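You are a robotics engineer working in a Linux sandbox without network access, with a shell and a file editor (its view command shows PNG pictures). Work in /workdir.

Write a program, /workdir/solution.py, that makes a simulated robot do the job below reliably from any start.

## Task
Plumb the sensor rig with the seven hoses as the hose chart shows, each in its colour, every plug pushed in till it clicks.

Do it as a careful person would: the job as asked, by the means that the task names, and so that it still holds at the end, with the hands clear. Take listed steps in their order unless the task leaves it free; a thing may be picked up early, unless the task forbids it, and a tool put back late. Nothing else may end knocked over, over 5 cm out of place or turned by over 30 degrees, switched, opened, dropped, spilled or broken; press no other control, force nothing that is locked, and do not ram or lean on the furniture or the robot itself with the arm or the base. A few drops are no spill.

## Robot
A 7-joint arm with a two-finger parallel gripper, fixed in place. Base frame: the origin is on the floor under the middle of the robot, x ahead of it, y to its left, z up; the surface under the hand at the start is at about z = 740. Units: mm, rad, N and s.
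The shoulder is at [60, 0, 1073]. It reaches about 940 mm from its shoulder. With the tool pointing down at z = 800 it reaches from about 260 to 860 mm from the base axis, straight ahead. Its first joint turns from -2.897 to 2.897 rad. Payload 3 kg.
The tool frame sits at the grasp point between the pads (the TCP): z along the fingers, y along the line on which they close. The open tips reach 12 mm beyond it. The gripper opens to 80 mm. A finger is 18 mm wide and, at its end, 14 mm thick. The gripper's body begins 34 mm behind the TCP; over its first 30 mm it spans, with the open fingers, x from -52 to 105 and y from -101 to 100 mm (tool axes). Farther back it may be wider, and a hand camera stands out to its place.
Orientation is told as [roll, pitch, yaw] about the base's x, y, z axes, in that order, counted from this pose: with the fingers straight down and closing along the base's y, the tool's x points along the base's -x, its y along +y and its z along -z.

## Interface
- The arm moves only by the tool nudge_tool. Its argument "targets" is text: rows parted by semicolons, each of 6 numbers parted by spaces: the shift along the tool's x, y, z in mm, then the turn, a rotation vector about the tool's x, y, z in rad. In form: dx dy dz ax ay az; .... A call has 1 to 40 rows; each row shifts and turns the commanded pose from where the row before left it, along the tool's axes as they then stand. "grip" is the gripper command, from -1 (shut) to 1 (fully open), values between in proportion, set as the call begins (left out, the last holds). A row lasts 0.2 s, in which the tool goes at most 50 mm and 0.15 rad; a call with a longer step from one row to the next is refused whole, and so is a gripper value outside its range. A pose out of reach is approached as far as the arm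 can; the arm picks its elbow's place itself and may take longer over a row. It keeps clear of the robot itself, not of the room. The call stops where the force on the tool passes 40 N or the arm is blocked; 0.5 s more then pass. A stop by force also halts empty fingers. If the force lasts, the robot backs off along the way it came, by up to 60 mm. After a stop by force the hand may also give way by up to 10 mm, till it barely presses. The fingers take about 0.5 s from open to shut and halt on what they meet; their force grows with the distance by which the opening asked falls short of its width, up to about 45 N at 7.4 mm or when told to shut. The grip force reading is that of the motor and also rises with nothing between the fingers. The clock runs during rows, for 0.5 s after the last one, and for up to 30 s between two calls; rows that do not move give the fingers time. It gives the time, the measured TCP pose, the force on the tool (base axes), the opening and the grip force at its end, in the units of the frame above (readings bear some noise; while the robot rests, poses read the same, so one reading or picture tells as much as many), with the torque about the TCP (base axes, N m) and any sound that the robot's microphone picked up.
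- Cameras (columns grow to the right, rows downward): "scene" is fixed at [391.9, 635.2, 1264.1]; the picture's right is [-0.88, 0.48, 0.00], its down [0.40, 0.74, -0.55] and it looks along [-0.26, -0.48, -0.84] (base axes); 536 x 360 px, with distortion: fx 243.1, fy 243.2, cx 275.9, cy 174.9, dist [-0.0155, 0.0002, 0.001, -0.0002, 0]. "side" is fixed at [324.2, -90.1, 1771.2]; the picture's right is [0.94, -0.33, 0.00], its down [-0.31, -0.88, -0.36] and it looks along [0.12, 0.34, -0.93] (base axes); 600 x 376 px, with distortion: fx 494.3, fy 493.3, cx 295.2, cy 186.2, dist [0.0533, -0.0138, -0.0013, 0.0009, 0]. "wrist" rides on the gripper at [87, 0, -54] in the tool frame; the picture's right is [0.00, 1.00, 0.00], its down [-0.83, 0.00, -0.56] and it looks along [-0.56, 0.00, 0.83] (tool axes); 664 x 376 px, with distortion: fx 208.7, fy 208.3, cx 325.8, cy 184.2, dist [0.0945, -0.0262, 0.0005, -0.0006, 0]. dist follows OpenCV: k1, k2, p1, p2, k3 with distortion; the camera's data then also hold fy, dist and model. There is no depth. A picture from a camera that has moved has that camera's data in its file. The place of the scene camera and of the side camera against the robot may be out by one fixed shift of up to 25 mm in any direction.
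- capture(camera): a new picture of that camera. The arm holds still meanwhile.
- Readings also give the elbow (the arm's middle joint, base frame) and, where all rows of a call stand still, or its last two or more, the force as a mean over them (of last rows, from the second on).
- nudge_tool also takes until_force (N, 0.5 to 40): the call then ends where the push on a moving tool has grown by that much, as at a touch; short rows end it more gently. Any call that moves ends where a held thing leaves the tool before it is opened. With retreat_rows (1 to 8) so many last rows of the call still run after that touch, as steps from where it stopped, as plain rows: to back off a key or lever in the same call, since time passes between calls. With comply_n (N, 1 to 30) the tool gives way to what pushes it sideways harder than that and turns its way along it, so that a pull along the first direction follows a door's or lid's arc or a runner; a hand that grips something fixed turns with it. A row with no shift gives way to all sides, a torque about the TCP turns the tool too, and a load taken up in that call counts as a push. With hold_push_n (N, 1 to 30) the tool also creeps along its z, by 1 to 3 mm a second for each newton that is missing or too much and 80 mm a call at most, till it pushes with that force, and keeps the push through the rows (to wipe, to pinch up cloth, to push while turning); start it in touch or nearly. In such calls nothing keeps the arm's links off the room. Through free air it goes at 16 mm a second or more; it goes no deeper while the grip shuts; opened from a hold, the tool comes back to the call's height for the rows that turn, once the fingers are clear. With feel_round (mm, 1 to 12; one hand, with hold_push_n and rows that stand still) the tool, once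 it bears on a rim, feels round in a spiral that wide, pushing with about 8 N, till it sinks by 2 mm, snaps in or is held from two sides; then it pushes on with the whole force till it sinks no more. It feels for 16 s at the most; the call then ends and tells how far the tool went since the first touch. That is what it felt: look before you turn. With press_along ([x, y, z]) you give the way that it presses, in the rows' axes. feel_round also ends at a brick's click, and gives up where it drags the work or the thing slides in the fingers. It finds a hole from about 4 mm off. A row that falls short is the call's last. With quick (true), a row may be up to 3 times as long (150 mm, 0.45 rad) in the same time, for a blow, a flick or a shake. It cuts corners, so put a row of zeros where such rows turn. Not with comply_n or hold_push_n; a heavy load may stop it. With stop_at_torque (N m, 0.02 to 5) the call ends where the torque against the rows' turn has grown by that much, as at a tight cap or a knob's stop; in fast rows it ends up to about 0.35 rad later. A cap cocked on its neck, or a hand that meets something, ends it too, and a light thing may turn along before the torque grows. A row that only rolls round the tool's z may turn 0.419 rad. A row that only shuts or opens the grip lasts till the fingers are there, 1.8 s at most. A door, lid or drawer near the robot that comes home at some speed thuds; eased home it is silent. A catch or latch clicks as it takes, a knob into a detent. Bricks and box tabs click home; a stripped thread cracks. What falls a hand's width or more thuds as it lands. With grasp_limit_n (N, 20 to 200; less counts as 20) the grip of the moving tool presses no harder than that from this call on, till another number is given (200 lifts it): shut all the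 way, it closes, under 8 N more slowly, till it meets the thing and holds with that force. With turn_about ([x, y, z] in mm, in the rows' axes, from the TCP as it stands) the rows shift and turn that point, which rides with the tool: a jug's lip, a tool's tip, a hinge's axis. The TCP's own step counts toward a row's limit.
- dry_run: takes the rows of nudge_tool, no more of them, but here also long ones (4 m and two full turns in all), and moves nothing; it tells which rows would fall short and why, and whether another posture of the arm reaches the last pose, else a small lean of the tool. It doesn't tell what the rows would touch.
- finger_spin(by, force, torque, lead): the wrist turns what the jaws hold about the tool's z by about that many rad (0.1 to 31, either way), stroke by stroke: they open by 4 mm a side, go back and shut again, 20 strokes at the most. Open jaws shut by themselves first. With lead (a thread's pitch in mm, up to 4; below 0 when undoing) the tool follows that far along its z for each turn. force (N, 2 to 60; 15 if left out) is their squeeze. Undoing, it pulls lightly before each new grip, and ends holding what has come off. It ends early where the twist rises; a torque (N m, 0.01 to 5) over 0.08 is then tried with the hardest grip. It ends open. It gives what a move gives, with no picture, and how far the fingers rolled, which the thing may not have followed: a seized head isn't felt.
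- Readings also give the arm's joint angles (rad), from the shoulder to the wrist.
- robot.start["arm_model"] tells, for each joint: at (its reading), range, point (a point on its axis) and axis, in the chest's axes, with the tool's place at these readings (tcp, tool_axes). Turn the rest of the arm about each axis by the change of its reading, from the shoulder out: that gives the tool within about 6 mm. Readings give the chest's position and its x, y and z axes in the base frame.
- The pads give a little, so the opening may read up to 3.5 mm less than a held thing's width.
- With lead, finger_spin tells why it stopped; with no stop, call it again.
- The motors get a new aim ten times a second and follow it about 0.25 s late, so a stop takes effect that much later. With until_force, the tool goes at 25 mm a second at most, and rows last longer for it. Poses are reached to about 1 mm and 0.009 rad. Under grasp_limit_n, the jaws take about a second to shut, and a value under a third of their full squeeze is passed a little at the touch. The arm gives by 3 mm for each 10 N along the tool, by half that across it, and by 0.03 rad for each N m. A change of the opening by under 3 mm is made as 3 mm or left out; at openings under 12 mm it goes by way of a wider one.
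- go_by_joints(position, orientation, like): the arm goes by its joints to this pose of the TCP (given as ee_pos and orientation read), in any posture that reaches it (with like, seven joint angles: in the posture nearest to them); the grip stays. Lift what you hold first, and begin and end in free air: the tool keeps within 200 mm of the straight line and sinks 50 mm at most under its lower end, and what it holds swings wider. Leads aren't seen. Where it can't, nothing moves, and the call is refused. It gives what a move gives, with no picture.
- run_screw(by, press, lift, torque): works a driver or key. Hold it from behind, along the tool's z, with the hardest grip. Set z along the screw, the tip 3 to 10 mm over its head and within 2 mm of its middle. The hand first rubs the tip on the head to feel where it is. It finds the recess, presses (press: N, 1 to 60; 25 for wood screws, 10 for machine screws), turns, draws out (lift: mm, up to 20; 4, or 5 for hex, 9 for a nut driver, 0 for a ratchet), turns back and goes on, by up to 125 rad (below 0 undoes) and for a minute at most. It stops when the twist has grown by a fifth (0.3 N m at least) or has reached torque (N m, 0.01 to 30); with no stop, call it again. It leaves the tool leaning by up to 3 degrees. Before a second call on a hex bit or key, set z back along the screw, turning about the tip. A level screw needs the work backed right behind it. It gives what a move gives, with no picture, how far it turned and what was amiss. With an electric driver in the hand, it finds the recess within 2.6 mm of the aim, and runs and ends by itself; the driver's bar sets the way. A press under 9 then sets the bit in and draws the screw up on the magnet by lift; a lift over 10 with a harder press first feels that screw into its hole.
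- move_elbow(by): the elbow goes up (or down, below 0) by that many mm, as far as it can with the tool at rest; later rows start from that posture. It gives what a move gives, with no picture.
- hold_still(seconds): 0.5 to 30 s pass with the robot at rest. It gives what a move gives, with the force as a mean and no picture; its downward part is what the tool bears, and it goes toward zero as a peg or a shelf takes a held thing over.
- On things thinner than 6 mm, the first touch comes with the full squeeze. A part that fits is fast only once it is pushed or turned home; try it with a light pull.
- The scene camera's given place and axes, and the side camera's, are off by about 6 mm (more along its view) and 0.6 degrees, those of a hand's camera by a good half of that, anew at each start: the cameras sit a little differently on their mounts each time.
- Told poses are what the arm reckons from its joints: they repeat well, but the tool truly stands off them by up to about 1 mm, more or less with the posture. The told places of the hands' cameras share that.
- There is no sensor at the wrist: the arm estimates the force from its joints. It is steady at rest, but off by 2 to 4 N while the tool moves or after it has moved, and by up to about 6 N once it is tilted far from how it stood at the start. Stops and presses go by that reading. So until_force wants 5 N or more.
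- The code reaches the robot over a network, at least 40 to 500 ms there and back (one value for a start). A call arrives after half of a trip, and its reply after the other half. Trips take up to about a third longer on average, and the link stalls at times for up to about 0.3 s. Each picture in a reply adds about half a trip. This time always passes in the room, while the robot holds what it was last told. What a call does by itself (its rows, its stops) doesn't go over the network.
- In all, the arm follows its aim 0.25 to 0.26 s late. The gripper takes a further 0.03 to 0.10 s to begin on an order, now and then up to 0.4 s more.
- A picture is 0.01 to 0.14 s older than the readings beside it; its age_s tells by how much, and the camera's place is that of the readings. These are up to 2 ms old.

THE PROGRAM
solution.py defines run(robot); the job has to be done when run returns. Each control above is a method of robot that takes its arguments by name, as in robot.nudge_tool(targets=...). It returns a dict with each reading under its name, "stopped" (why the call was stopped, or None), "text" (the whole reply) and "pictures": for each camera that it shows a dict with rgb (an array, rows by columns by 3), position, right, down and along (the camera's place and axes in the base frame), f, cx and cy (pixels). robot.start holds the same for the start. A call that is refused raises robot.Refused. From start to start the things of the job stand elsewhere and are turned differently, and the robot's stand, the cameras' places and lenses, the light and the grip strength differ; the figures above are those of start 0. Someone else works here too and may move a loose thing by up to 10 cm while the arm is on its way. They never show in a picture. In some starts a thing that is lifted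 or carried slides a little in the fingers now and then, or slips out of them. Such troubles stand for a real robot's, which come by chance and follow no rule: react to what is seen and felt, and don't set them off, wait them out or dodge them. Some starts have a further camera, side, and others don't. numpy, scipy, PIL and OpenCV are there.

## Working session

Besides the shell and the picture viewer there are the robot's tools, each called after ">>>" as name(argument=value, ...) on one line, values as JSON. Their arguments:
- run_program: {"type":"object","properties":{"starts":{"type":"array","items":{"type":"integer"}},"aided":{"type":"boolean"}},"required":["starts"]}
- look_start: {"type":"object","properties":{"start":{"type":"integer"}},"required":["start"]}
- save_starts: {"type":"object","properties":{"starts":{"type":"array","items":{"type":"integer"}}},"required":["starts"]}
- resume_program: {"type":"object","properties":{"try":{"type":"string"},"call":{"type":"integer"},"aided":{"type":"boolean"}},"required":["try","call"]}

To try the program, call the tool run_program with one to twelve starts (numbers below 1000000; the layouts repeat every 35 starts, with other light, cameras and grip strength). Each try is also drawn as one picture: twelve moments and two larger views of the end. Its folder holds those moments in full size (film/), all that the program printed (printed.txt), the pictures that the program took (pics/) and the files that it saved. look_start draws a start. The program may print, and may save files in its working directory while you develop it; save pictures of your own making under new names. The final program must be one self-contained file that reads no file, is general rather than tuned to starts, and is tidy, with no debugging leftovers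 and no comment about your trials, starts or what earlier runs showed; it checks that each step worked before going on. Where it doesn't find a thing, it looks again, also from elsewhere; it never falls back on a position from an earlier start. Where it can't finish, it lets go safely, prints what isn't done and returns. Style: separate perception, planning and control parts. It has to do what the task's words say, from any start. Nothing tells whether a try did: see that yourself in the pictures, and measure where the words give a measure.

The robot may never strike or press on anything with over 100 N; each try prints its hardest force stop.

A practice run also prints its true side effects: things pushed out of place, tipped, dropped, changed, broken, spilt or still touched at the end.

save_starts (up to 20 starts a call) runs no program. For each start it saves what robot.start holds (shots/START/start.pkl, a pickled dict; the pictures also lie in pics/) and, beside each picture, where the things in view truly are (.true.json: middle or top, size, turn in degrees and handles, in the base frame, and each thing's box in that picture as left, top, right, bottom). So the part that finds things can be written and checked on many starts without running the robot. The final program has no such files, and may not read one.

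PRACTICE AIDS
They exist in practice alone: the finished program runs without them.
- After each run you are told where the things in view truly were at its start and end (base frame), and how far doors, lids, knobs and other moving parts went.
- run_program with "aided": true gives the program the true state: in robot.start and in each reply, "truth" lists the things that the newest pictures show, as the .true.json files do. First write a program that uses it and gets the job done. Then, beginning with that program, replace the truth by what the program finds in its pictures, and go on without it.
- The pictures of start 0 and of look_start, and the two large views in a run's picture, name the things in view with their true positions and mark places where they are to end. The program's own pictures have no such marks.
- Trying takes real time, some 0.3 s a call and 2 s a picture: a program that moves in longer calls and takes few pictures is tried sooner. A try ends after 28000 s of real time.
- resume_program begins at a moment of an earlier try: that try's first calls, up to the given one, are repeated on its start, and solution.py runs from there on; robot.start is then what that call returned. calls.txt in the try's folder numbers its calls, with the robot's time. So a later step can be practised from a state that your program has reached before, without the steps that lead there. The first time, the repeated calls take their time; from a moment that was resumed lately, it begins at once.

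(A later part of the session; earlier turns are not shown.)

```bash
cd /workdir; cat src/d_arm.py src/x_log.py; cat dev/mk.sh dev/ed.py dev/lib.py /tmp/t3.py /tmp/only.py
```

```text
# ======================================================================================
# Control
# ======================================================================================

class Trouble(Exception):
    """A step that did not work out."""


class Arm:
    """The robot's controls in terms of poses."""

    def __init__(self, robot):
        self.robot = robot
        self.reading = robot.start
        self.aim = self.pose.position
        self.clicked = False

    @property
    def axes(self):
        return Rotation.from_euler("xyz", self.reading["orientation"]).as_matrix() @ np.diag([-1.0, 1.0, -1.0])

    @property
    def pose(self):
        axes = self.axes
        return Pose(np.array(self.reading["ee_pos"], float),
                    np.arctan2(axes[0, 1], -axes[1, 1]), np.arctan2(-axes[2, 0], -axes[2, 2]))

    @property
    def force(self):
        return np.array(self.reading.get("mean force") or self.reading["force"], float)

    @property
    def width(self):
        return self.reading["grip_width"]

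    @staticmethod
    def _unwound(pose):
        """The heading counted so that turning between two of them avoids the wrist's stop."""
        middle = heading_of(pose.position) + deg(225)
        return middle + wrap(pose.heading - middle)

    def _rows(self, poses, step, turn):
        """Rows that lead through the poses in steps of at most `step` and `turn`."""
        rows, last, position, axes = [], replace(self.pose, position=self.aim), self.aim, self.axes
        for pose in (last, *poses) if abs(axes[2, 1]) > 0.015 else poses:
            start, end = (np.r_[p.position, self._unwound(p), p.tilt] for p in (last, pose))
            change = end - start
            count = int(max(1, np.ceil(np.linalg.norm(change[:3]) / step), np.ceil(np.linalg.norm(change[3:]) / turn)))
            for stage in start + np.outer(np.arange(1, count + 1) / count, change):
                next_axes = tool_axes(*stage[3:])
                rows.append(np.r_[axes.T @ (stage[:3] - position), Rotation.from_matrix(axes.T @ next_axes).as_rotvec()])
                position, axes = stage[:3], next_axes
            last = pose
        return rows

    @staticmethod
    def _text(rows):
        return "; ".join(" ".join("%.5f" % value for value in row) for row in rows)

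    def _send(self, rows, end, **options):
        """Run rows that end at the position `end`; tells whether all of them ran."""
        for first in range(0, len(rows), 40):
            self.reading = self.robot.nudge_tool(targets=self._text(rows[first:first + 40]), **options)
            self.clicked |= "snap" in str(self.reading.get("heard"))
            if self.reading["stopped"]:
                self.aim = self.pose.position
                return False
        self.aim = end
        return True

    def reaches(self, *poses):
        return "every row is in reach" in self.robot.dry_run(targets=self._text(self._rows(poses, 250, 0.7)))

    def feel(self, *poses, speed=20.0, force=7.0, **options):
        """Move slowly through poses; tells whether something was touched on the way."""
        return not self._send(self._rows(poses, speed * 0.2, 0.05), poses[-1].position, until_force=force, **options)

    def move(self, *poses, speed=240.0, **options):
        """Move through free air."""
        ran = self._send(self._rows(poses, speed * 0.2, 0.14), poses[-1].position, **options)
        miss = self.pose.position - self.aim
        self.aim = self.aim + miss * (1.0 if np.linalg.norm(miss) > 3 else 0.4)
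        if not ran or np.linalg.norm(miss) > 12 or (self.axes * poses[-1].axes).sum() < 2.99:
            raise Trouble(self.reading["stopped"] or "a pose was out of reach")

    def shift(self, *shifts, rest=0, **options):
        """Shift the commanded pose by one vector a row, then stand still for `rest` rows."""
        rows = [np.r_[self.axes.T @ shift, 0, 0, 0] for shift in shifts] + [np.zeros(6)] * rest
        return self._send(rows, self.aim + np.sum(shifts, axis=0), **options)

    def rock(self, turn, point, shift):
        """Turn the hand about a point of the room while shifting it; tells whether nothing stopped it."""
        row = np.r_[self.axes.T @ shift, self.axes.T @ turn] / 3
        return self._send([row] * 3, self.aim + shift + np.cross(turn, self.aim - point),
                          turn_about=self.pose.to_tool(point).tolist())

    def grip(self, opening, **options):
        self.shift(rest=1, grip=opening / 40 - 1, **options)

    def over(self, pose):
        """The way to a pose above the hoses: straight up from here if need be, then across."""
        here = self.pose
        rise = [here.at_height(TRAVEL_Z)] if here.position[2] < TRAVEL_Z - 10 else []
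        return rise + [pose.at_height(max(TRAVEL_Z, pose.position[2]))]


class Eye:
    """The hand's camera."""

    def __init__(self, arm):
        self.arm = arm
        self.error = np.zeros(6)
        self.gains = np.ones(3)

    def look(self, mask_hand=True):
        picture = self.arm.robot.capture(camera="wrist")["pictures"]["wrist"]
        parts = finger_corners(self.arm.width) + [PALM_EDGE] if mask_hand else []
        return View(picture, self.error, self.gains, [self.arm.pose.to_base(part) for part in parts])

    def look_from(self, *choices):
        """A view from the first of some poses that is in reach."""
        for pose in choices:
            way = self.arm.over(pose)
            if self.arm.reaches(*way):
                self.arm.move(*way)
                return self.look()
        raise Trouble("no place to look from is in reach")

    def look_over(self, point, offsets, turn=0.0):
        """Views of a point from the robot's side, the hand offset (outward, sideways) for each."""
        outward = heading_of(point)
        return [self.look_from(*[
            viewing(point + (out - back) * level(outward) + side * level(outward + np.pi / 2),
                    outward + np.pi + turn + deg(twist), deg(-12), 280)
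            for twist in (0, 45, -45) for back in (0, 60, 120)]) for out, side in offsets]


# ---- development log ----
import functools, traceback, time as _t
_LOG=open('log.txt','w'); _S={}
np.set_printoptions(precision=1,suppress=True,linewidth=220)
def L(*a):
    _LOG.write('%6.1f '%_S['p'].arm.reading['time_s']+' '.join(str(x) for x in a)+'\n'); _LOG.flush()
def _f(x):
    p=_S['p']; r=p.rig
    if isinstance(x,Plug): return 'Plug(%s h%.0f r%.0f s%.2f)'%(r.to_rig(x.centre),np.degrees(wrap(heading_of(x.axis)-r.yaw))%360,np.degrees(np.arcsin(x.axis[2])),x.score)
    if isinstance(x,Pose): return 'Pose(%s h%.0f t%.0f)'%(r.to_rig(x.position),np.degrees(x.heading-r.yaw)%360,np.degrees(x.tilt))
    if isinstance(x,Insertion): return 'Ins(%s)'%_f(x.on_rim)
    if isinstance(x,Hold): return 'Hold(%s %.0f)'%(x.centre,np.degrees(x.lean))
    if isinstance(x,(list,tuple)): return '['+' '.join(_f(y) for y in x)+']'
    if isinstance(x,(View,Plumber,Obstacles,Mats,Rig,Arm,Eye)): return '.'
    if isinstance(x,float): return '%.2f'%x
    return str(x)
def _truth(point,col=''):
    T=[t for t in _S['p'].arm.reading.get('truth') or [] if 'plug' in t['name'] and t['name'].startswith(col)]
    return min(T,key=lambda t:np.linalg.norm(t['centre']-point),default=None)
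def _wrap(owner,name,args=False):
    fn=owner[name] if isinstance(owner,dict) else getattr(owner,name)
    @functools.wraps(fn)
    def w(*a,**k):
        try: r=fn(*a,**k)
        except Trouble as e: L(name,'TROUBLE',e); raise
        L(name,_f(a) if args else '','->',_f(r)); return r
    if isinstance(owner,dict): owner[name]=w
    else: setattr(owner,name,w)
for n in ('loose_plugs','plan_lay_out','plan_set_down'): _wrap(globals(),n)
for n in ('pick','plan_insertion','lay_out','carry','set_down'): _wrap(Plumber,n)
for n in ('insert','plumb'): _wrap(Plumber,n,True)
_fh=fit_held
def fit_held(view,plug,across):
    r=_fh(view,plug,across); d=r.centre-plug.centre; _S['view']=view
    L('held slide %.1f y %.1f score %.2f'%(d@plug.axis,d@across,r.score),_f(_S['p'].holding)); return r
_aim=Plumber.aim_at
def _aim_at(s,name,heading,tilt,*a):
    _S['port']=name; _S['col']=''; r=_aim(s,name,heading,tilt,*a); P=s.rig.port(name); sc,seen=match_port(_S['view'],P,5.)
    L('port',name,'score %.2f'%sc,(seen-P)@tool_axes(heading,0)*[1,-1,-1],'pic',_S['k']); return r
Plumber.aim_at=_aim_at
_ph=Plumber.push_home
def _push(s,ins,*a):
    _S['ins']=ins
    try: r=_ph(s,ins,*a)
    finally: _S['ins']=None
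    L('push_home',r); return r
Plumber.push_home=_push
_cr=Plumber.check_rig
def _check(s,*a):
    o=s.rig; r=_cr(s,*a); L('rig moved',s.rig.origin-o.origin,'%.2f'%np.degrees(s.rig.yaw-o.yaw)); return r
Plumber.check_rig=_check
class _R:
    def __init__(s,r): s.r=r; s.start=r.start; s.Refused=r.Refused; _S['n']=0
    def __getattr__(s,n):
        fn=getattr(s.r,n)
        def w(**k):
            r=fn(**k); _S['n']+=1; p=_S['p']
            if n=='dry_run' and 'every row is in reach' not in r: L('   dry no')
            if n=='capture': _S['k']=_S.get('k',0)+1; L('   pic',_S['k'])
            if n=='nudge_tool':
                p.arm.reading=r; ins=_S.get('ins'); x=''
                if ins:
                    B=tool_axes(ins.home.heading,0)*[1,-1,-1]; t=_truth(p.arm.pose.position,_S['col'])
                    x='rim %s home %s'%((p.arm.pose.position-ins.on_rim.position)@B,(p.arm.pose.position-ins.home.position)@B)
                    if t and np.linalg.norm(t['centre']-p.arm.pose.position)<40: x+=' true %s hand %s tilt %s'%((t['centre']-p.rig.port(_S['port']))@B,p.arm.pose.to_tool(np.array(t['centre'])),t['tilt'])
                    L('     #%d'%_S['n'],x,'F',np.array(r['force'])@B,r['grip_width'],r.get('heard',''),(r['stopped'] or '')[:12])
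                elif r['stopped'] or r.get('heard') or np.linalg.norm(r['force'])>9: L('     #%d'%_S['n'],_f(p.arm.pose) if p.rig else '','F',r['force'],r['grip_width'],r.get('heard',''),(r['stopped'] or '')[:150])
            return r
        return w
_init=Plumber.__init__
def _i(s,robot): _init(s,robot); _S['p']=s
Plumber.__init__=_i
_run=run
def run(robot):
    try: _run(_R(robot))
    except Exception: L(traceback.format_exc()); print(traceback.format_exc()[-300:])
    print('seated',''.join(sorted(_S['p'].seated)))
cd /workdir; cat src/a_head.py src/b_see.py src/c_plan.py src/d_arm.py src/e_job.py "$@" > solution.py; python3 -m py_compile solution.py && wc -l solution.py
def sub(f,*pairs):
    f='/workdir/src/'+f; s=open(f).read()
    for a,b in zip(pairs[::2],pairs[1::2]):
        assert a in s,(f,a)
        s=s.replace(a,b)
    open(f,'w').write(s)
def cut(f,start,end,new):
    f='/workdir/src/'+f; s=open(f).read(); a=s.index(start); b=s.index(end,a) if end else len(s)
    open(f,'w').write(s[:a]+new+s[b:])
import sys,pickle,glob,json,time; sys.path.insert(0,'/workdir/dev')
for f in ('a_head','b_see','c_plan','d_arm','e_job'): exec(open('/workdir/src/%s.py'%f).read())
from mont import mont
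def bgr(x): return np.ascontiguousarray(x[:,:,::-1])
_C=np.column_stack([[0,1,0],[-0.83,0,-0.56],[-0.56,0,0.83]]); _C=_C/np.linalg.norm(_C,axis=0)
def pic(run,n):
    f='/workdir/runs/%s/pics/%03d_wrist'%(run,n); p=json.load(open(f+'.json')); p['rgb']=bgr(cv2.imread(f+'.png')); return p
def pics(run): return [int(f[-13:-10]) for f in sorted(glob.glob('/workdir/runs/%s/pics/*_wrist.png'%run))]
def pose_of(p):
    T=np.column_stack([p[k] for k in ('right','down','along')])@_C.T
    return Pose(np.array(p['position'])-T@CAMERA,np.arctan2(T[0,1],-T[1,1]),np.arctan2(-T[2,0],-T[2,2]))
def calib(run):
    V=[View(pic(run,n)) for n in pics(run)[1:5]]; rig=max((find_rig(v) for v in V[:2]),key=lambda f:f[0])[1]
    rig,e,n=fit_rig(V,rig,np.zeros(6),True); return rig,e,colour_gains(V,rig)
np.set_printoptions(precision=1,suppress=True,linewidth=200)
exec(open('/workdir/dev/lib.py').read())
W=pickle.load(open('dev/worlds.pkl','rb'))
for s in (12,22,26):
    r,ly=W[s]; rig=Rig(*r); ly={c:[Plug(*p) for p in v] for c,v in ly.items()}
    for v in ly.values():
        for p in v: p.axis=unit(p.axis*[1,1,0]); p.centre[2]=rig.origin[2]+14.5
    G=Mats(rig,sum(ly.values(),[])); seated=set(); print(s)
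    for c,ports in CHART:
        t=time.process_time(); p=min(ly[c],key=lambda p:np.linalg.norm(p.centre[:2])); O=Obstacles(rig,seated,[q for q in sum(ly.values(),[]) if q is not p],G); gr=plan_grasps(p,O)
        ly[c]=[q for q in ly[c] if np.linalg.norm(q.centre-p.centre)>45]; sp=sum(ly.values(),[]); O=Obstacles(rig,seated,sp,G)
        n,far=plan_lay_out(rig,ports,p,G,O,sp); cost=G.cost_of_lying(far.centre,heading_of(far.axis),O,sp)[0]
        I=plan_insertions(rig.port(n),gr[0][1],far.centre,O)[0]; c1=O.clearance(I.home,22.); seated.add(n); m=ports.replace(n,''); O=Obstacles(rig,seated,sp,G)
        J=plan_insertions(rig.port(m),gr[0][1],rig.port(n),O)[0]; seated.add(m)
        hd=lambda h:round(np.degrees(h-rig.yaw)%360)
        print('  ',c,rig.to_rig(p.centre)[:2],round(np.degrees(gr[0][1].lean)),n,'far',rig.to_rig(far.centre)[:2],hd(heading_of(far.axis)),'%.0f'%cost,'ins',hd(I.home.heading),round(np.degrees(I.home.tilt)),'%.0f'%c1,m,hd(J.home.heading),round(np.degrees(J.home.tilt)),'%.0f'%O.clearance(J.home,22.),'%.1fs'%(time.process_time()-t))
CHART_ALL=CHART
def _run(robot):
    p=Plumber(robot); p.locate_rig(); p.survey()
    for c,ports in CHART[:3]: p.plumb(c,ports)
    p.let_go("")
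```

```bash
cd /workdir; cat src/e_job.py
```

```text
CLOSE_LOOKS = ((-20, -40), (70, 40))
WIDE_LOOKS = ((-70, -40), (40, 50), (150, -40))


class Plumber:
    """Carries out the job, one plug at a time."""

    def __init__(self, robot):
        self.arm = Arm(robot)
        self.eye = Eye(self.arm)
        self.rig = None
        self.mats = None
        self.seated = set()
        self.lying = {colour: [] for colour, _ in CHART}
        self.expected = None
        self.holding = None

    # ---- finding things ----

    def locate_rig(self):
        """Find the rig roughly, then measure it and the camera's mounting from all round."""
        score, rig = max((find_rig(View(picture)) for picture in self.arm.robot.start["pictures"].values()),
                         key=lambda found: found[0])
        for bearing in deg([0, 45, -45, 20, -20]):
            if score > 8:
                break
            score, rig = find_rig(self.eye.look_from(viewing(560 * level(bearing) + UP * BENCH_Z, bearing + np.pi, deg(-20), 420)))
        if rig is None:
            raise Trouble("the rig was not found")
        middle = rig.to_base((20, -65, 55))
        self.arm.grip(OPENING)
        views = [self.eye.look_from(*[viewing(middle, rig.yaw + deg(heading + offset), deg(tilt), distance)
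                                      for offset in (0, 20, -20, 45, -45)])
                 for heading, tilt, distance in ((100, -30, 270), (180, -10, 230), (265, 10, 260), (265, -35, 230))]
        self.rig, self.eye.error, agreeing = fit_rig(views, rig, self.eye.error, free_camera=True)
        if agreeing < 20:
            raise Trouble("the rig's ports were not made out")
        self.eye.gains = colour_gains(views, self.rig)

    def survey(self):
        """Look for the hoses on both sides of the rig."""
        for side, colours in ((200, ("red", "yellow", "blue", "green")), (-320, ("white",))):
            self.scan(self.rig.to_base((0, side, MAT)), colours, 230)
        self.mats = Mats(self.rig, self.loose())

    def scan(self, centre, colours, reach, turn=0.0, on_rig=False):
        """Renew what is known about the loose plugs around a point; gives the views."""
        views = self.eye.look_over(centre, WIDE_LOOKS if reach > 150 else CLOSE_LOOKS, turn)
        for colour in colours:
            found = loose_plugs(views, colour, self.rig, centre, reach, on_rig)
            elsewhere = [plug for plug in self.lying[colour] if np.abs(plug.centre - centre)[:2].max() > reach
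                         and all(np.linalg.norm(plug.centre - other.centre) > 12 for other in found)]
            self.lying[colour] = found + elsewhere
        return views

    def loose(self, but=()):
        return [plug for plugs in self.lying.values() for plug in plugs if not any(plug is other for other in but)]

    def obstacles(self, but=()):
        return Obstacles(self.rig, self.seated, self.loose(but), self.mats)

    def choose_plug(self, colour, anchor):
        """The known plug to take next: the far end of the hose at `anchor`, or one of a new hose."""
        plugs = self.lying[colour]
        strays = [plug for plug in plugs if colour != "white" or not has_twin(plug, plugs, self.rig)]
        if anchor is not None:
            strays = [plug for plug in strays if np.linalg.norm(plug.centre - anchor) < 340]
        if self.expected is not None:
            return min(strays, key=lambda plug: np.linalg.norm(plug.centre - self.expected), default=None)
        return min(plugs, key=lambda plug: np.linalg.norm(plug.centre[:2]), default=None)

    def find_plug(self, colour, anchor):
        """Look for the next plug where it should be, then farther round; gives it with the views of it."""
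        known = self.choose_plug(colour, anchor) if self.expected is None else None
        first = known.centre if known else self.expected
        places = [(first, 130, 0.0, False)] if first is not None else []
        places += [(self.rig.to_base((x, y, MAT)), 200, deg(turn), abs(y + 60) < 100)
                   for turn in (0, 70) for x, y in ((20, -60), (0, 230), (0, -340))]
        for centre, reach, turn, on_rig in places:
            views = self.scan(centre, self.lying if reach > 150 else {colour}, reach, turn, on_rig)
            plug = self.choose_plug(colour, anchor)
            if plug and np.abs(plug.centre - centre)[:2].max() < reach + 20:
                return plug, views
        raise Trouble("no loose %s plug was found" % colour)

    # ---- handling a plug ----

    def pick(self, colour, plug, views):
        """Take a lying plug by its barrel; gives the plug as it lay."""
        arm, obstacles = self.arm, self.obstacles(but=[plug])
        known = plug
        for _ in range(3):
            pose, hold = next(((pose, hold) for pose, hold in plan_grasps(plug, obstacles)
                               if arm.reaches(*arm.over(pose), pose)), (None, None))
            if pose is None:
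                raise Trouble("the %s plug cannot be reached" % colour)
            arm.move(*arm.over(pose), pose.shifted(UP * 110), grip=OPENING / 40 - 1, grasp_limit_n=200)
            arm.move(pose.shifted(UP * 35), speed=100)
            view = self.eye.look()
            seen = rest_plug(views + [view], colour, plug, self.rig)
            if barrel_score([view], colour, seen) < 0.25:
                raise Trouble("the %s plug is no longer where it was" % colour)
            settled = np.linalg.norm(seen.centre - plug.centre) < 7 and seen.axis @ plug.axis > 0.96
            skew, plug = wrap(pose.heading - heading_of(plug.axis)), seen
            if settled:
                break
        if plug.axis[2] == 0:
            plug = fit_plug([view], colour, plug, plug.centre[2])
        pose, hold = grasp(plug, hold.lean, skew)
        arm.move(pose.shifted(UP * 10), speed=50)
        lowest = pose.shifted(UP * (-10 if plug.axis[2] == 0 else -1))
        if arm.feel(lowest, speed=12) and arm.pose.position[2] > pose.position[2] + 3:
            arm.feel(lowest, speed=12)
        arm.shift(UP * 1.0)
        arm.grip(0)
        self.lying[colour] = [other for other in self.lying[colour] if other is not known]
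        self.expected = plug.centre
        if not 10 < arm.width < 13.5:
            arm.grip(OPENING)
            raise Trouble("the grasp missed the barrel")
        self.holding = hold
        return plug

    def lay_out(self, insertion, far_plug):
        """Lift the hose till it hangs, and lay its far plug down on the way to the port."""
        arm, end = self.arm, insertion.on_rim.at_height(TRAVEL_Z - 15)
        inward = -far_plug.axis
        above = Pose(far_plug.centre - 30 * inward, heading_of(inward), deg(-30)).at_height(HANGING_Z)
        if near_wrist_stop(above):
            above = replace(above, heading=end.heading)
        arm.move(arm.pose.shifted(UP * 30), speed=80)
        lifted = arm.pose.at_height(HANGING_Z)
        sides = [self.rig.to_rig(pose.position)[1] for pose in (lifted, above)]
        crossing = [replace(pose, position=self.rig.to_base((-30, side, 0))).at_height(CROSSING_Z)
                    for pose, side in zip((lifted, above), np.clip(sides, -280, 180))]
        arm.move(lifted, *(crossing if sides[0] * sides[1] < 0 else []), above.shifted(UP * 20), speed=170)
        self.expected = far_plug.centre
        landed = above.shifted(UP * -55 + 15 * inward)
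        toppled = replace(above.shifted(UP * -125 + 100 * inward), tilt=0.0)
        arm.shift(rest=4)
        arm.move(above, landed, toppled, end, speed=100)

    def carry(self, insertion, anchor):
        """Bring the far plug over the plugged end of its hose and on to its port."""
        arm, end = self.arm, insertion.on_rim.at_height(TRAVEL_Z - 15)
        here = arm.pose
        inward = unit((anchor - here.position) * [1, 1, 0])
        arm.move(here.shifted(UP * 30 + 10 * inward), speed=80)
        arm.move(replace(here, position=(here.position + anchor) / 2).at_height(TRAVEL_Z + 10),
                 replace(end, position=0.75 * anchor + 0.25 * end.position).at_height(TRAVEL_Z + 60), end, speed=160)

    def set_down(self, place):
        """Lay the held plug on the bench and let go."""
        arm, hold = self.arm, self.holding
        pose = Pose.placing(hold.centre, place.centre, heading_of(place.axis), -hold.lean)
        clear = max(arm.pose.position[2] + 20, self.rig.origin[2] + 110)
        arm.move(arm.pose.at_height(clear), pose.at_height(clear), pose.shifted(UP * 25), speed=120)
        arm.feel(pose.shifted(UP * -MAT), speed=15)
        arm.grip(OPENING)
        self.holding, self.expected = None, place.centre
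        arm.move(arm.pose.shifted(UP * 50), speed=100)

    # ---- plugging in ----

    def plan_insertion(self, name, hose_from):
        for insertion in plan_insertions(self.rig.port(name), self.holding, hose_from, self.obstacles())[:25]:
            if self.arm.reaches(*self.arm.over(insertion.on_rim), insertion.home):
                return insertion
        raise Trouble("port %s cannot be reached" % name)

    def check_rig(self):
        """Measure the rig again from where the hand is."""
        empty = [name for name in PORTS if name not in self.seated]
        rig, _, agreeing = fit_rig([self.eye.look()], self.rig, self.eye.error, False, empty)
        if agreeing:
            self.rig = rig

    def aim_at(self, name, heading, tilt):
        """Hover over a port and compare the held plug with it; gives the insertion that lines them up."""
        arm, port = self.arm, self.rig.port(name)
        arm.move(Insertion.into(port, self.holding, heading, tilt).on_rim.shifted(UP * 12), speed=70)
        view, pose = self.eye.look(mask_hand=False), arm.pose
        across = pose.axes[:, 1]
        plug = fit_held(view, Plug(pose.to_base(self.holding.centre), pose.axes @ self.holding.axis), across)
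        score, seen = match_port(view, port, 5.0)
        hold = self.holding
        if plug.score > 0.42:
            hold = replace(hold, centre=pose.to_tool(plug.centre))
            if score > 0.7:
                port = port + across * ((seen - port) @ across)
            else:
                hold.centre[1] = 0.0
        return Insertion.into(port, hold, heading, tilt)

    def push_home(self, insertion):
        """Set the tip on the rim, slide it into the hole, swing the plug upright and push; tells if it clicked."""
        arm = self.arm
        arm.clicked = False
        arm.move(insertion.on_rim.shifted(UP * 4), speed=40)
        if not arm.feel(insertion.on_rim.shifted(UP * -6), speed=5, force=6):
            return False
        way = (insertion.home.position - arm.aim) * [1, 1, 0]
        arm.shift(rest=1, grip=-1, grasp_limit_n=20)
        arm.shift(*[way / 12 - UP * 0.1] * 12)
        arm.shift(rest=1, grip=-1, grasp_limit_n=200)
        arm.shift(*[UP * -1.5] * 5)
        tip, leaning = insertion.on_rim.to_base(self.holding.tip), np.zeros(3)
        for turn in range(16):
            if arm.clicked or arm.pose.position[2] < insertion.home.position[2] - 5:
                break
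            wanted = deg(min(4.0, 0.7 * turn)) * level(insertion.home.heading + turn * np.pi / 2)
            if not arm.rock(wanted - leaning, tip, UP * -np.clip(0.3 * (23 + 0.6 * turn - arm.force[2]), 0, 3)):
                break
            leaning = wanted
        return arm.clicked

    def insert(self, name, insertion):
        arm, heading, tilt = self.arm, insertion.home.heading, insertion.home.tilt
        self.check_rig()
        if not self.push_home(self.aim_at(name, heading, tilt)):
            arm.shift(*[UP * 8] * 5)
            raise Trouble("the plug did not click into port %s" % name)
        self.seated.add(name)
        self.holding = None
        arm.shift(UP * 0.15 * arm.force[2], UP * 0.15 * arm.force[2])
        arm.grip(22)
        arm.move(arm.pose.shifted(UP * 40), speed=70)

    # ---- the job ----

    def plug_next(self, colour, ports):
        """Plug in one more end of a hose."""
        empty = [name for name in ports if name not in self.seated]
        anchor = next((self.rig.port(name) for name in ports if name in self.seated), None)
        plug = self.pick(colour, *self.find_plug(colour, anchor))
        if anchor is None:
            self.forget_twin(colour, plug)
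        if self.holding.lean < LEAST_LEAN or plug.axis[2] != 0:
            self.set_down(plan_set_down(plug, anchor, self.mats, self.obstacles(), self.loose()))
        elif anchor is None:
            name, far_plug = plan_lay_out(self.rig, empty, plug, self.mats, self.obstacles(), self.loose())
            insertion = self.plan_insertion(name, far_plug.centre)
            self.lay_out(insertion, far_plug)
            self.insert(name, insertion)
        else:
            insertion = self.plan_insertion(empty[0], anchor)
            self.carry(insertion, anchor)
            self.insert(empty[0], insertion)
            self.expected = None

    def forget_twin(self, colour, plug):
        """The other end of a lifted hose no longer lies where it did."""
        self.lying[colour] = [other for other in self.lying[colour]
                              if colour == "white" and np.linalg.norm(other.centre - plug.centre) > 45]

    def let_go(self, ports):
        """Lay down whatever is held, and raise the hand."""
        arm = self.arm
        if self.holding and arm.width > 5:
            anchor = next((self.rig.port(name) for name in ports if name in self.seated), None)
            held = Plug(arm.pose.position, level(arm.pose.heading))
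            self.set_down(plan_set_down(held, anchor, self.mats, self.obstacles(), self.loose()))
        self.holding = None
        arm.grip(OPENING)
        arm.move(arm.pose.at_height(max(TRAVEL_Z, arm.pose.position[2])), speed=100)

    def plumb(self, colour, ports):
        self.expected = None
        for _ in range(5):
            if self.seated.issuperset(ports):
                return
            try:
                self.plug_next(colour, ports)
            except Trouble as trouble:
                print("%s hose %s-%s: %s" % (colour, *ports, trouble))
                self.let_go(ports)


def run(robot):
    plumber = Plumber(robot)
    plumber.locate_rig()
    plumber.survey()
    for colour, ports in CHART:
        plumber.plumb(colour, ports)
    plumber.let_go("")
```

```bash
cd /workdir; cat src/b_see.py
```

```text
# ======================================================================================
# Perception
# ======================================================================================

class View:
    """A picture with its camera.

    `error` is the camera's shift and turn on its mount, `gains` undo its colour cast, and
    `covers` are the corner points of the bodies that ride in front of it.
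    """

    def __init__(self, picture, error=np.zeros(6), gains=np.ones(3), covers=()):
        self.picture, self.gains, self.covers = picture, gains, covers
        self.rgb = picture["rgb"]
        self._likeness = {}
        u, _, vt = np.linalg.svd(np.column_stack([picture[k] for k in ("right", "down", "along")]))
        self.told_axes = u @ vt
        self.focal = np.array([picture["f"], picture.get("fy", picture["f"])])
        self.middle = np.array([picture["cx"], picture["cy"]])
        self.lens = picture.get("dist", [0.0] * 5)
        self.correct(error)

    def correct(self, error):
        self.position = np.array(self.picture["position"], float) + self.told_axes @ error[:3]
        self.axes = self.told_axes @ Rotation.from_rotvec(error[3:]).as_matrix()

    def project(self, points):
        """Pixels of points (..., 3); what lies behind the camera lands far outside the picture."""
        local = (points - self.position) @ self.axes
        depth = np.maximum(local[..., 2], 1.0)
        x, y = local[..., 0] / depth, local[..., 1] / depth
        r2 = x * x + y * y
        k1, k2, p1, p2, k3 = self.lens[:5]
        gain = 1 + r2 * (k1 + r2 * (k2 + r2 * k3))
        pixels = np.stack([x * gain + 2 * p1 * x * y + p2 * (r2 + 2 * x * x),
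                           y * gain + 2 * p2 * x * y + p1 * (r2 + 2 * y * y)], -1)
        pixels = pixels * self.focal + self.middle
        pixels[r2 > 3.3] = -1000.0
        return pixels

    def shows(self, points, border=0):
        pixels = self.project(points)
        size = np.array(self.rgb.shape[1::-1])
        return np.all((pixels >= border) & (pixels <= size - 1 - border), axis=-1)

    def sample(self, image, points, outside=0.0):
        """Values of an image of this view at the pixels of points (..., 3)."""
        pixels = self.project(points).astype(np.float32)
        rows = pixels.reshape(-1, pixels.shape[-2], 2)
        values = cv2.remap(image, rows, None, cv2.INTER_LINEAR, borderValue=outside)
        return values.reshape(pixels.shape[:-1] + image.shape[2:])

    def likeness(self, colour):
        """An image that is about 1 higher on a hose of this colour than around it; NaN if covered."""
        if colour not in self._likeness:
            rgb = cv2.GaussianBlur(self.rgb * self.gains, (0, 0), 0.6).astype(np.float32)
            r, g, b = np.moveaxis(rgb / (rgb.max(-1, keepdims=True) + 10), -1, 0)
            if colour == "white":
                image = np.log(rgb.min(-1) + 25) / 0.35
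            else:
                image = {"red": (r - g - (g - b).clip(0)) / 0.55, "yellow": (np.minimum(r, g) - b - 0.1) / 0.45,
                         "blue": (b - g - 0.04) / 0.4, "green": (g - np.maximum(r, b)) / 0.42}[colour].clip(0, 1.1)
            for corners in self.covers:
                pixels = self.project(corners).astype(np.int32)
                cv2.fillConvexPoly(image, cv2.convexHull(pixels[pixels[:, 0] > -1000]), float("nan"))
            self._likeness[colour] = image
        return self._likeness[colour]

    def colour_at(self, colour, points):
        return self.sample(self.likeness(colour), points, np.nan)


def level_grid(centre, half_x, half_y, step):
    """Points (rows along y, columns along x, 3) of a level rectangle."""
    x, y = np.meshgrid(np.arange(-half_x, half_x + step / 2, step),
                       np.arange(-half_y, half_y + step / 2, step))
    return np.stack([x, y, np.zeros_like(x)], -1) + centre


def find_rig(view):
    """Search a view for the pattern of the orange port caps; gives (caps matched, rig)."""
    step, pad = 3.0, 80
    red, green, blue = np.moveaxis(view.rgb.astype(np.float32), -1, 0)
    orange = np.minimum(red - green, 2.5 * (green - blue) + 10).clip(0) / (red + green + blue + 40)
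    grid = level_grid(np.array([540.0, 0.0, BENCH_Z]), 450, 750, step)
    caps = {}
    for height in {port[2] for port in PORTS.values()}:
        seen = cv2.GaussianBlur(view.sample(orange, grid + UP * height), (0, 0), 1.3)
        spots = cv2.GaussianBlur(cv2.morphologyEx(seen, cv2.MORPH_TOPHAT, np.ones((9, 9))), (0, 0), 1)
        caps[height] = np.pad(((spots - 0.01) / 0.05).clip(0, 1), pad)
    rows, columns = grid.shape[:2]
    best = (0.0, None)
    for yaw in deg(np.arange(-180, 180, 2.0)):
        votes = np.zeros((rows, columns), np.float32)
        for x, y, height in Rig(np.zeros(3), yaw).to_base(list(PORTS.values())):
            row, column = round(y / step) + pad, round(x / step) + pad
            votes += caps[round(height, 1)][row:row + rows, column:column + columns]
        _, score, _, (column, row) = cv2.minMaxLoc(cv2.GaussianBlur(votes, (0, 0), 1))
        if score > best[0]:
            best = (score, Rig(grid[row, column], yaw))
    return best


def match_port(view, guess, reach):
    """Find an empty port's ring within `reach` of a guess; gives (likeness, place on its level)."""
    step, half = 0.4, 6.4
    if not view.shows(guess[None], 8)[0]:
        return 0.0, guess
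    radius = np.linalg.norm(level_grid(np.zeros(3), half, half, step), axis=-1)
    ring = cv2.GaussianBlur((radius > 3.2).astype(np.float32), (0, 0), 1.3)
    warmth = view.rgb[..., 0].astype(np.float32) - view.rgb[..., 2]
    patch = view.sample(warmth, level_grid(guess, reach + half, reach + half, step))
    scores = cv2.matchTemplate(patch, ring, cv2.TM_CCOEFF_NORMED, mask=(radius < 6.2).astype(np.float32))
    scores = np.nan_to_num(scores, posinf=0, neginf=0)
    _, score, _, (column, row) = cv2.minMaxLoc(scores)
    if min(row, column) == 0 or max(row, column) == len(scores) - 1:
        return 0.0, guess

    def peak(before, after):
        return 0.5 * (before - after) / min(before - 2 * score + after, -1e-6)

    x = column + peak(scores[row, column - 1], scores[row, column + 1])
    y = row + peak(scores[row - 1, column], scores[row + 1, column])
    return score, guess + np.array([x * step - reach, y * step - reach, 0.0])


def fit_rig(views, rig, error, free_camera, names=tuple(PORTS)):
    """Refine the rig's pose, and the camera's mounting if free, from the empty ports in the views.

    Gives (rig, camera error, number of sightings that agree).
    """
    values = np.r_[rig.origin, rig.yaw, error]
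    first = values.copy()
    slack = np.r_[30, 30, 4, 0.2, 8, 8, 8, 0.02, 0.02, 0.02]
    if not free_camera:
        slack[2], slack[4:] = 0.01, slack[4:] * 1e-4
    agreeing = 0
    for reach in (16.0, 6.0, 4.0):
        sightings = []
        for view in views:
            view.correct(values[4:])
            found = {name: match_port(view, Rig(values[:3], values[3]).port(name), reach) for name in names}
            found = {name: place for name, (score, place) in found.items() if score > 0.75}
            if found:
                pixels = view.project(np.array(list(found.values())))
                sightings.append((view, np.array([PORTS[name] for name in found]), pixels))
        if not sightings:
            return rig, error, 0

        def misfit(scaled):
            trial = first + scaled * slack
            misses = []
            for view, ports, pixels in sightings:
                view.correct(trial[4:])
                misses.append((view.project(Rig(trial[:3], trial[3]).to_base(ports)) - pixels).ravel())
            return np.r_[np.concatenate(misses), 0.4 * scaled]

        result = least_squares(misfit, (values - first) / slack, loss="soft_l1", f_scale=0.5)
        values = first + result.x * slack
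        agreeing = int(np.sum(np.linalg.norm(result.fun[:-10].reshape(-1, 2), axis=1) < 1.5))
    return Rig(values[:3], values[3]), values[4:], agreeing


def colour_gains(views, rig):
    """The factors that make the top of the rig's grey block read neutral."""
    top = rig.to_base(level_grid(UP * BLOCKS[1][4], 50, 50, 5))
    pixels = np.concatenate([view.sample(view.rgb, top)[view.shows(top)] for view in views])
    grey = np.median(pixels, axis=0)
    return grey.mean() / grey


def known_mean(values, axis=None, unknown=np.nan):
    """The mean of the values that are not NaN."""
    known = np.isfinite(values)
    count = known.sum(axis)
    return np.where(count > 0, np.where(known, values, 0).sum(axis) / np.maximum(count, 1), unknown)


def barrel_outline(plug, eye, grow):
    """Points on the outline of a barrel, enlarged by `grow`, as seen from `eye`.

    Gives four rows: the two sides, then the end at the tip and the end at the hose.
    """
    ray = unit(plug.centre - eye)
    side = unit(np.cross(plug.axis, ray))
    bulge = np.cross(plug.axis, side) * np.sign(plug.axis @ ray)
    along = np.outer(np.linspace(-9.5, 9.5, 6), plug.axis)
    angles = deg([-58, -48, -38, 38, 48, 58])
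    radius, half = BARREL_RADIUS + grow, BARREL_HALF + grow
    end = half * plug.axis + radius * (np.outer(np.sin(angles), side) + np.outer(np.cos(angles), bulge))
    return plug.centre + np.stack([along + radius * side, along - radius * side, end, -end])


def outline_contrasts(view, colour, plug, width):
    """How much more of the colour lies inside than outside the four parts of a plug's outline."""
    rings = np.stack([barrel_outline(plug, view.position, grow) for grow in (-width, width)])
    inner, outer = view.colour_at(colour, rings)
    return known_mean((inner - outer).clip(-0.5, 1.5), axis=1)


def outline_match(views, colour, plug, width):
    return known_mean(np.array([outline_contrasts(view, colour, plug, width) for view in views]), 0, 0.0).mean()


def barrel_score(views, colour, plug):
    """How well the views show an evenly coloured barrel, set off all round, at this place."""
    scores = []
    for view in views:
        inside = view.colour_at(colour, np.concatenate([barrel_outline(plug, view.position, g) for g in (-3, -5.5)]))
        around = view.colour_at(colour, barrel_outline(plug, view.position, 2.5))
        if np.isfinite(inside).all() and np.isfinite(around).mean() > 0.7:
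            dimmest, brightest = np.percentile(inside, [15, 85])
            set_off = min(1.0, dimmest - np.nanpercentile(around, 75))
            scores.append(set_off - max(0.0, brightest - dimmest - 0.6))
    return float(np.mean(scores)) if scores else 0.0


def hose_behind(views, colour, plug):
    """How clearly a hose leaves the end of the plug that is taken for its rear."""
    scores = []
    for view in views:
        side = unit(np.cross(plug.axis, plug.centre - view.position))
        behind = plug.centre - np.outer([24, 27, 30, 33, 36], plug.axis)
        fan = view.colour_at(colour, behind[:, None] + np.outer(np.arange(-9, 9.1, 1.5), side))
        scores.append(known_mean(fan[:, 2:-2].max(axis=1) - np.median(fan, axis=1)))
    return known_mean(np.array(scores), unknown=0.0)


def fit_plug(views, colour, guess, rests_at=None):
    """Fit a plug to its outlines in the views, lying flat at the height `rests_at` if that is given."""
    def plug_at(values):
        rise, z = (0.0, rests_at) if rests_at is not None else (values[3] / 12, values[4])
        return Plug(np.r_[values[:2], z], level(values[2] / 12) * np.cos(rise) + UP * np.sin(rise))

    values = np.r_[guess.centre[:2], 12 * heading_of(guess.axis), 12 * np.arcsin(guess.axis[2]), guess.centre[2]]
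    values = values[:3 if rests_at is not None else 5]
    for width in (2.2, 1.2):
        simplex = values + np.vstack([np.zeros(len(values)), np.eye(len(values)) * width])
        values = minimize(lambda trial: -outline_match(views, colour, plug_at(trial), width), values,
                          method="Nelder-Mead", options={"initial_simplex": simplex, "xatol": 0.1, "fatol": 0.003}).x
    plug = plug_at(values)
    turned = replace(plug, axis=-plug.axis)
    if hose_behind(views, colour, turned) > hose_behind(views, colour, plug):
        plug = turned
    return replace(plug, score=barrel_score(views, colour, plug))


def barrel_kernels(angle, step):
    """Averaging kernels for three strips inside a flat barrel and four strips around it."""
    grid = level_grid(np.zeros(3), 20, 20, step)
    along, across = grid @ level(angle), grid @ level(angle + np.pi / 2)

    def strip(along_at, along_half, across_at, across_half):
        weights = ((along_half - np.abs(along - along_at)) / step + 0.5).clip(0, 1)
        weights *= ((across_half - np.abs(across - across_at)) / step + 0.5).clip(0, 1)
        return (weights / weights.sum()).astype(np.float32)

    return ([strip(0, 9, offset, 1.5) for offset in (-3.7, 0, 3.7)],
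            [strip(0, 9, offset, 1.5) for offset in (-10, 10)]
            + [(strip(end, 2, -6, 1.5) + strip(end, 2, 6, 1.5)) / 2 for end in (-17.5, 17.5)])


def barrel_guesses(views, colour, rig, centre, reach, heights):
    """Rough places of barrels around a point, the likeliest first."""
    step = 2.0
    angles = deg(np.arange(0, 180, 15))
    kernels = [barrel_kernels(angle, step) for angle in angles]
    grid = level_grid(centre * [1, 1, 0], reach + 20, reach + 20, step)
    scores = np.zeros((len(heights), len(angles)) + grid.shape[:2], np.float32)
    for i, height in enumerate(heights):
        maps = [view.colour_at(colour, grid + UP * height) for view in views]
        seen = [cv2.erode(np.isfinite(m).astype(np.uint8), np.ones((11, 11)), borderValue=0) for m in maps]
        for image, valid in zip(maps, seen):
            image = np.nan_to_num(image, nan=float(known_mean(image, unknown=0.0)))
            for j, (inside, around) in enumerate(kernels):
                contrast = (np.min([cv2.filter2D(image, -1, kernel) for kernel in inside], axis=0)
                            - np.max([cv2.filter2D(image, -1, kernel) for kernel in around], axis=0))
                scores[i, j] += contrast.clip(-0.3, 1) * valid
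        scores[i] /= np.maximum(np.sum(seen, axis=0), 1 if len(heights) < 3 else 2)
        scores[i][:, rig.floor(grid) > height - 3] = 0
    best = scores.max(axis=(0, 1))
    guesses = []
    while len(guesses) < 10:
        _, score, _, (column, row) = cv2.minMaxLoc(best)
        if score < 0.25:
            break
        i, j = np.unravel_index(scores[:, :, row, column].argmax(), scores.shape[:2])
        guesses.append(Plug(grid[row, column] + UP * heights[i], level(angles[j]), score))
        cv2.circle(best, (column, row), 6, 0.0, -1)
    return guesses




def rest_plug(views, colour, guess, rig):
    """Fit a loose plug; one that is about level with the bench or a mat is taken to lie flat on it."""
    heights = rig.origin[2] + BARREL_RADIUS + np.array([0.0, MAT])
    if guess.centre[2] > heights[1] + 1:
        guess = fit_plug(views, colour, guess)
        if guess.centre[2] > heights[1] + 6:
            return guess
    return max((fit_plug(views, colour, guess, height) for height in heights),
               key=lambda plug: outline_match(views, colour, plug, 1.2))


def loose_plugs(views, colour, rig, centre, reach, on_rig):
    """The plugs of a colour that lie within `reach` of a point."""
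    heights = rig.origin[2] + BARREL_RADIUS + MAT * np.arange(9 if on_rig else 2)
    plugs = []
    for guess in barrel_guesses(views, colour, rig, centre, reach, heights):
        if all(np.linalg.norm(guess.centre - other.centre) > 18 for other in plugs):
            plug = rest_plug(views, colour, guess, rig)
            grounded = -4 < plug.centre[2] - BARREL_RADIUS - rig.floor(plug.centre) < 40
            if (plug.score > 0.55 and grounded and abs(plug.axis[2]) < 0.85
                    and (colour != "white" or hose_behind(views, colour, plug) > 0.35)
                    and all(np.linalg.norm(plug.centre - other.centre) > 12 for other in plugs)):
                plugs.append(plug)
    return plugs


def fit_held(view, plug, across):
    """Slide a held plug along its axis and `across` it until its edges lie on those in the view.

    In the hand's shade a plug may be darker or lighter than what is behind it, so any step in
    colour counts.
    """
    ends = np.array([PLUG_EDGES, PLUG_EDGES * [1, -1]]).reshape(-1, 2, 2)
    way = ends[:, 1] - ends[:, 0]
    normals = way[:, ::-1] * [1, -1] / np.linalg.norm(way, axis=1, keepdims=True)
    points = ends[:, :1] + way[:, None] * np.linspace(0, 1, 5)[:, None]
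    image = cv2.GaussianBlur(np.log(view.rgb.astype(np.float32) + 15), (0, 0), 0.8)
    plane = np.array([plug.axis, across])
    best = np.zeros(2)
    for reach, step in (((13, 2.5), 0.5), ((0.6, 0.6), 0.1)):
        offsets = best + level_grid(np.zeros(3), *reach, step).reshape(-1, 3)[:, :2]
        sides = [view.sample(image, plug.centre + (offsets[:, None] + (points + side * normals[:, None]).reshape(-1, 2)) @ plane)
                 for side in (-0.6, 0.6)]
        steps = (sides[0] - sides[1]).reshape(len(offsets), *points.shape[:2], 3).mean(axis=2)
        scores = np.tanh(np.linalg.norm(steps, axis=-1) / 0.5).mean(axis=1)
        best = offsets[scores.argmax()]
    return Plug(plug.centre + best @ plane, plug.axis, float(scores.max()))
```

View /workdir/start0/pics/000_side.png

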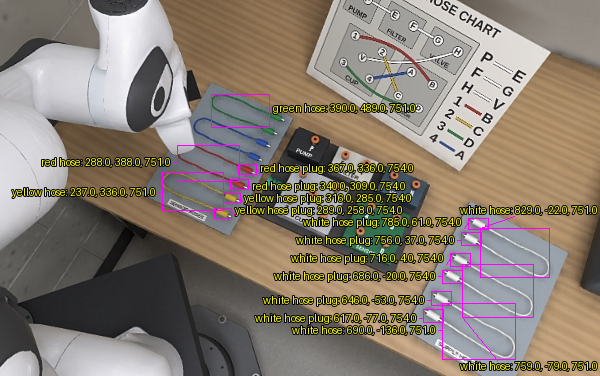

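```bash
cd /workdir; python3 /tmp/t3.py; ls runs; ls runs/012_start0; ls shots | tr '\n' ' '
```

```text
12
   white [-110.  -291.3] 45 G far [ -74.4 -259.7] 214 137 ins 130 20 13 F 130 20 13 1.1s
   white [ -18.5 -294.2] 45 H far [ -80.7 -298.1] 211 18 ins 60 10 14 V 120 20 13 1.0s
   yellow [-80.  191.6] 45 C far [ -71.4 -335.4] 259 0 ins 100 20 13 2 60 20 10 1.1s
   blue [ 62.9 171.5] 45 A far [ -67.9 -317.3] 244 0 ins 80 20 12 4 130 20 13 1.1s
   red [ -8.6 181.4] 45 1 far [-18.1 252.2] 103 0 ins 270 20 12 B 270 20 9 1.1s
   green [134.7 161.6] 45 3 far [  9.4 254.1] 79 0 ins 270 20 12 D 270 20 13 1.0s
   white [  71.7 -297.1] 45 P far [  3.8 240. ] 118 0 ins 300 15 9 E 230 20 12 1.1s
22
   white [-194.7 -262.1] 45 G far [  56.4 -350.2] 257 215 ins 129 20 13 F 129 20 13 1.1s
   white [-108.8 -289.6] 45 H far [ -85.6 -289.4] 209 87 ins 129 20 12 V 119 20 13 1.1s
   yellow [-40.8 262.6] 45 C far [-189.4 -270.9] 224 0 ins 49 20 12 2 59 20 10 1.0s
   blue [ 88.3 197.2] 45 A far [ -96.4 -300.7] 236 7 ins 79 20 12 4 129 20 13 1.1s
   red [ 23.8 229.9] 45 1 far [ 26.  257.9] 92 0 ins 269 20 12 B 269 20 10 1.1s
   green [152.8 164.4] 45 3 far [ 19.2 252. ] 77 0 ins 269 20 12 D 269 20 13 1.1s
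   white [ -22.4 -317.4] 45 P far [ 12.7 244.5] 116 0 ins 299 20 8 E 229 20 12 1.1s
26
   white [-134.1 -257.4] 45 G far [  77.4 -354.1] 262 156 ins 131 20 13 F 131 20 13 1.0s
   white [ -84.1 -272. ] 45 H far [ -86.5 -288. ] 208 7 ins 131 20 12 V 121 20 13 1.0s
   yellow [-65.2 248.2] 45 C far [-136.3 -311.9] 241 0 ins 51 20 12 2 61 20 9 1.1s
   blue [ 70.3 197. ] 45 A far [ -97.8 -299.8] 235 3 ins 71 20 9 4 131 20 13 1.2s
   red [  2.5 222.6] 45 1 far [ -6.6 254.6] 100 0 ins 271 20 12 B 261 20 13 1.2s
   green [138.  171.4] 45 3 far [ -1.8 255.9] 82 0 ins 261 20 9 D 271 20 13 1.2s
   white [   2.9 -297.9] 45 P far [  3.9 240.1] 118 0 ins 301 20 7 E 231 20 12 1.7s
003_start0
004_start0
005_start0
006_start0
007_start0
008_start0
009_start0
010_start0
011_start10
011_start12
011_start19
011_start22
011_start26
011_start29
011_start33
011_start5
012_start0
012_start5
013_start0
014_start0
calls.txt
film
film.png
log.txt
pics
printed.txt
solution.py
0 1 10 11 12 13 14 15 16 17 18 19 2 20 21 22 23 24 25 26 27 28 29 3 30 31 32 33 34 4 5 6 7 8 9 
```

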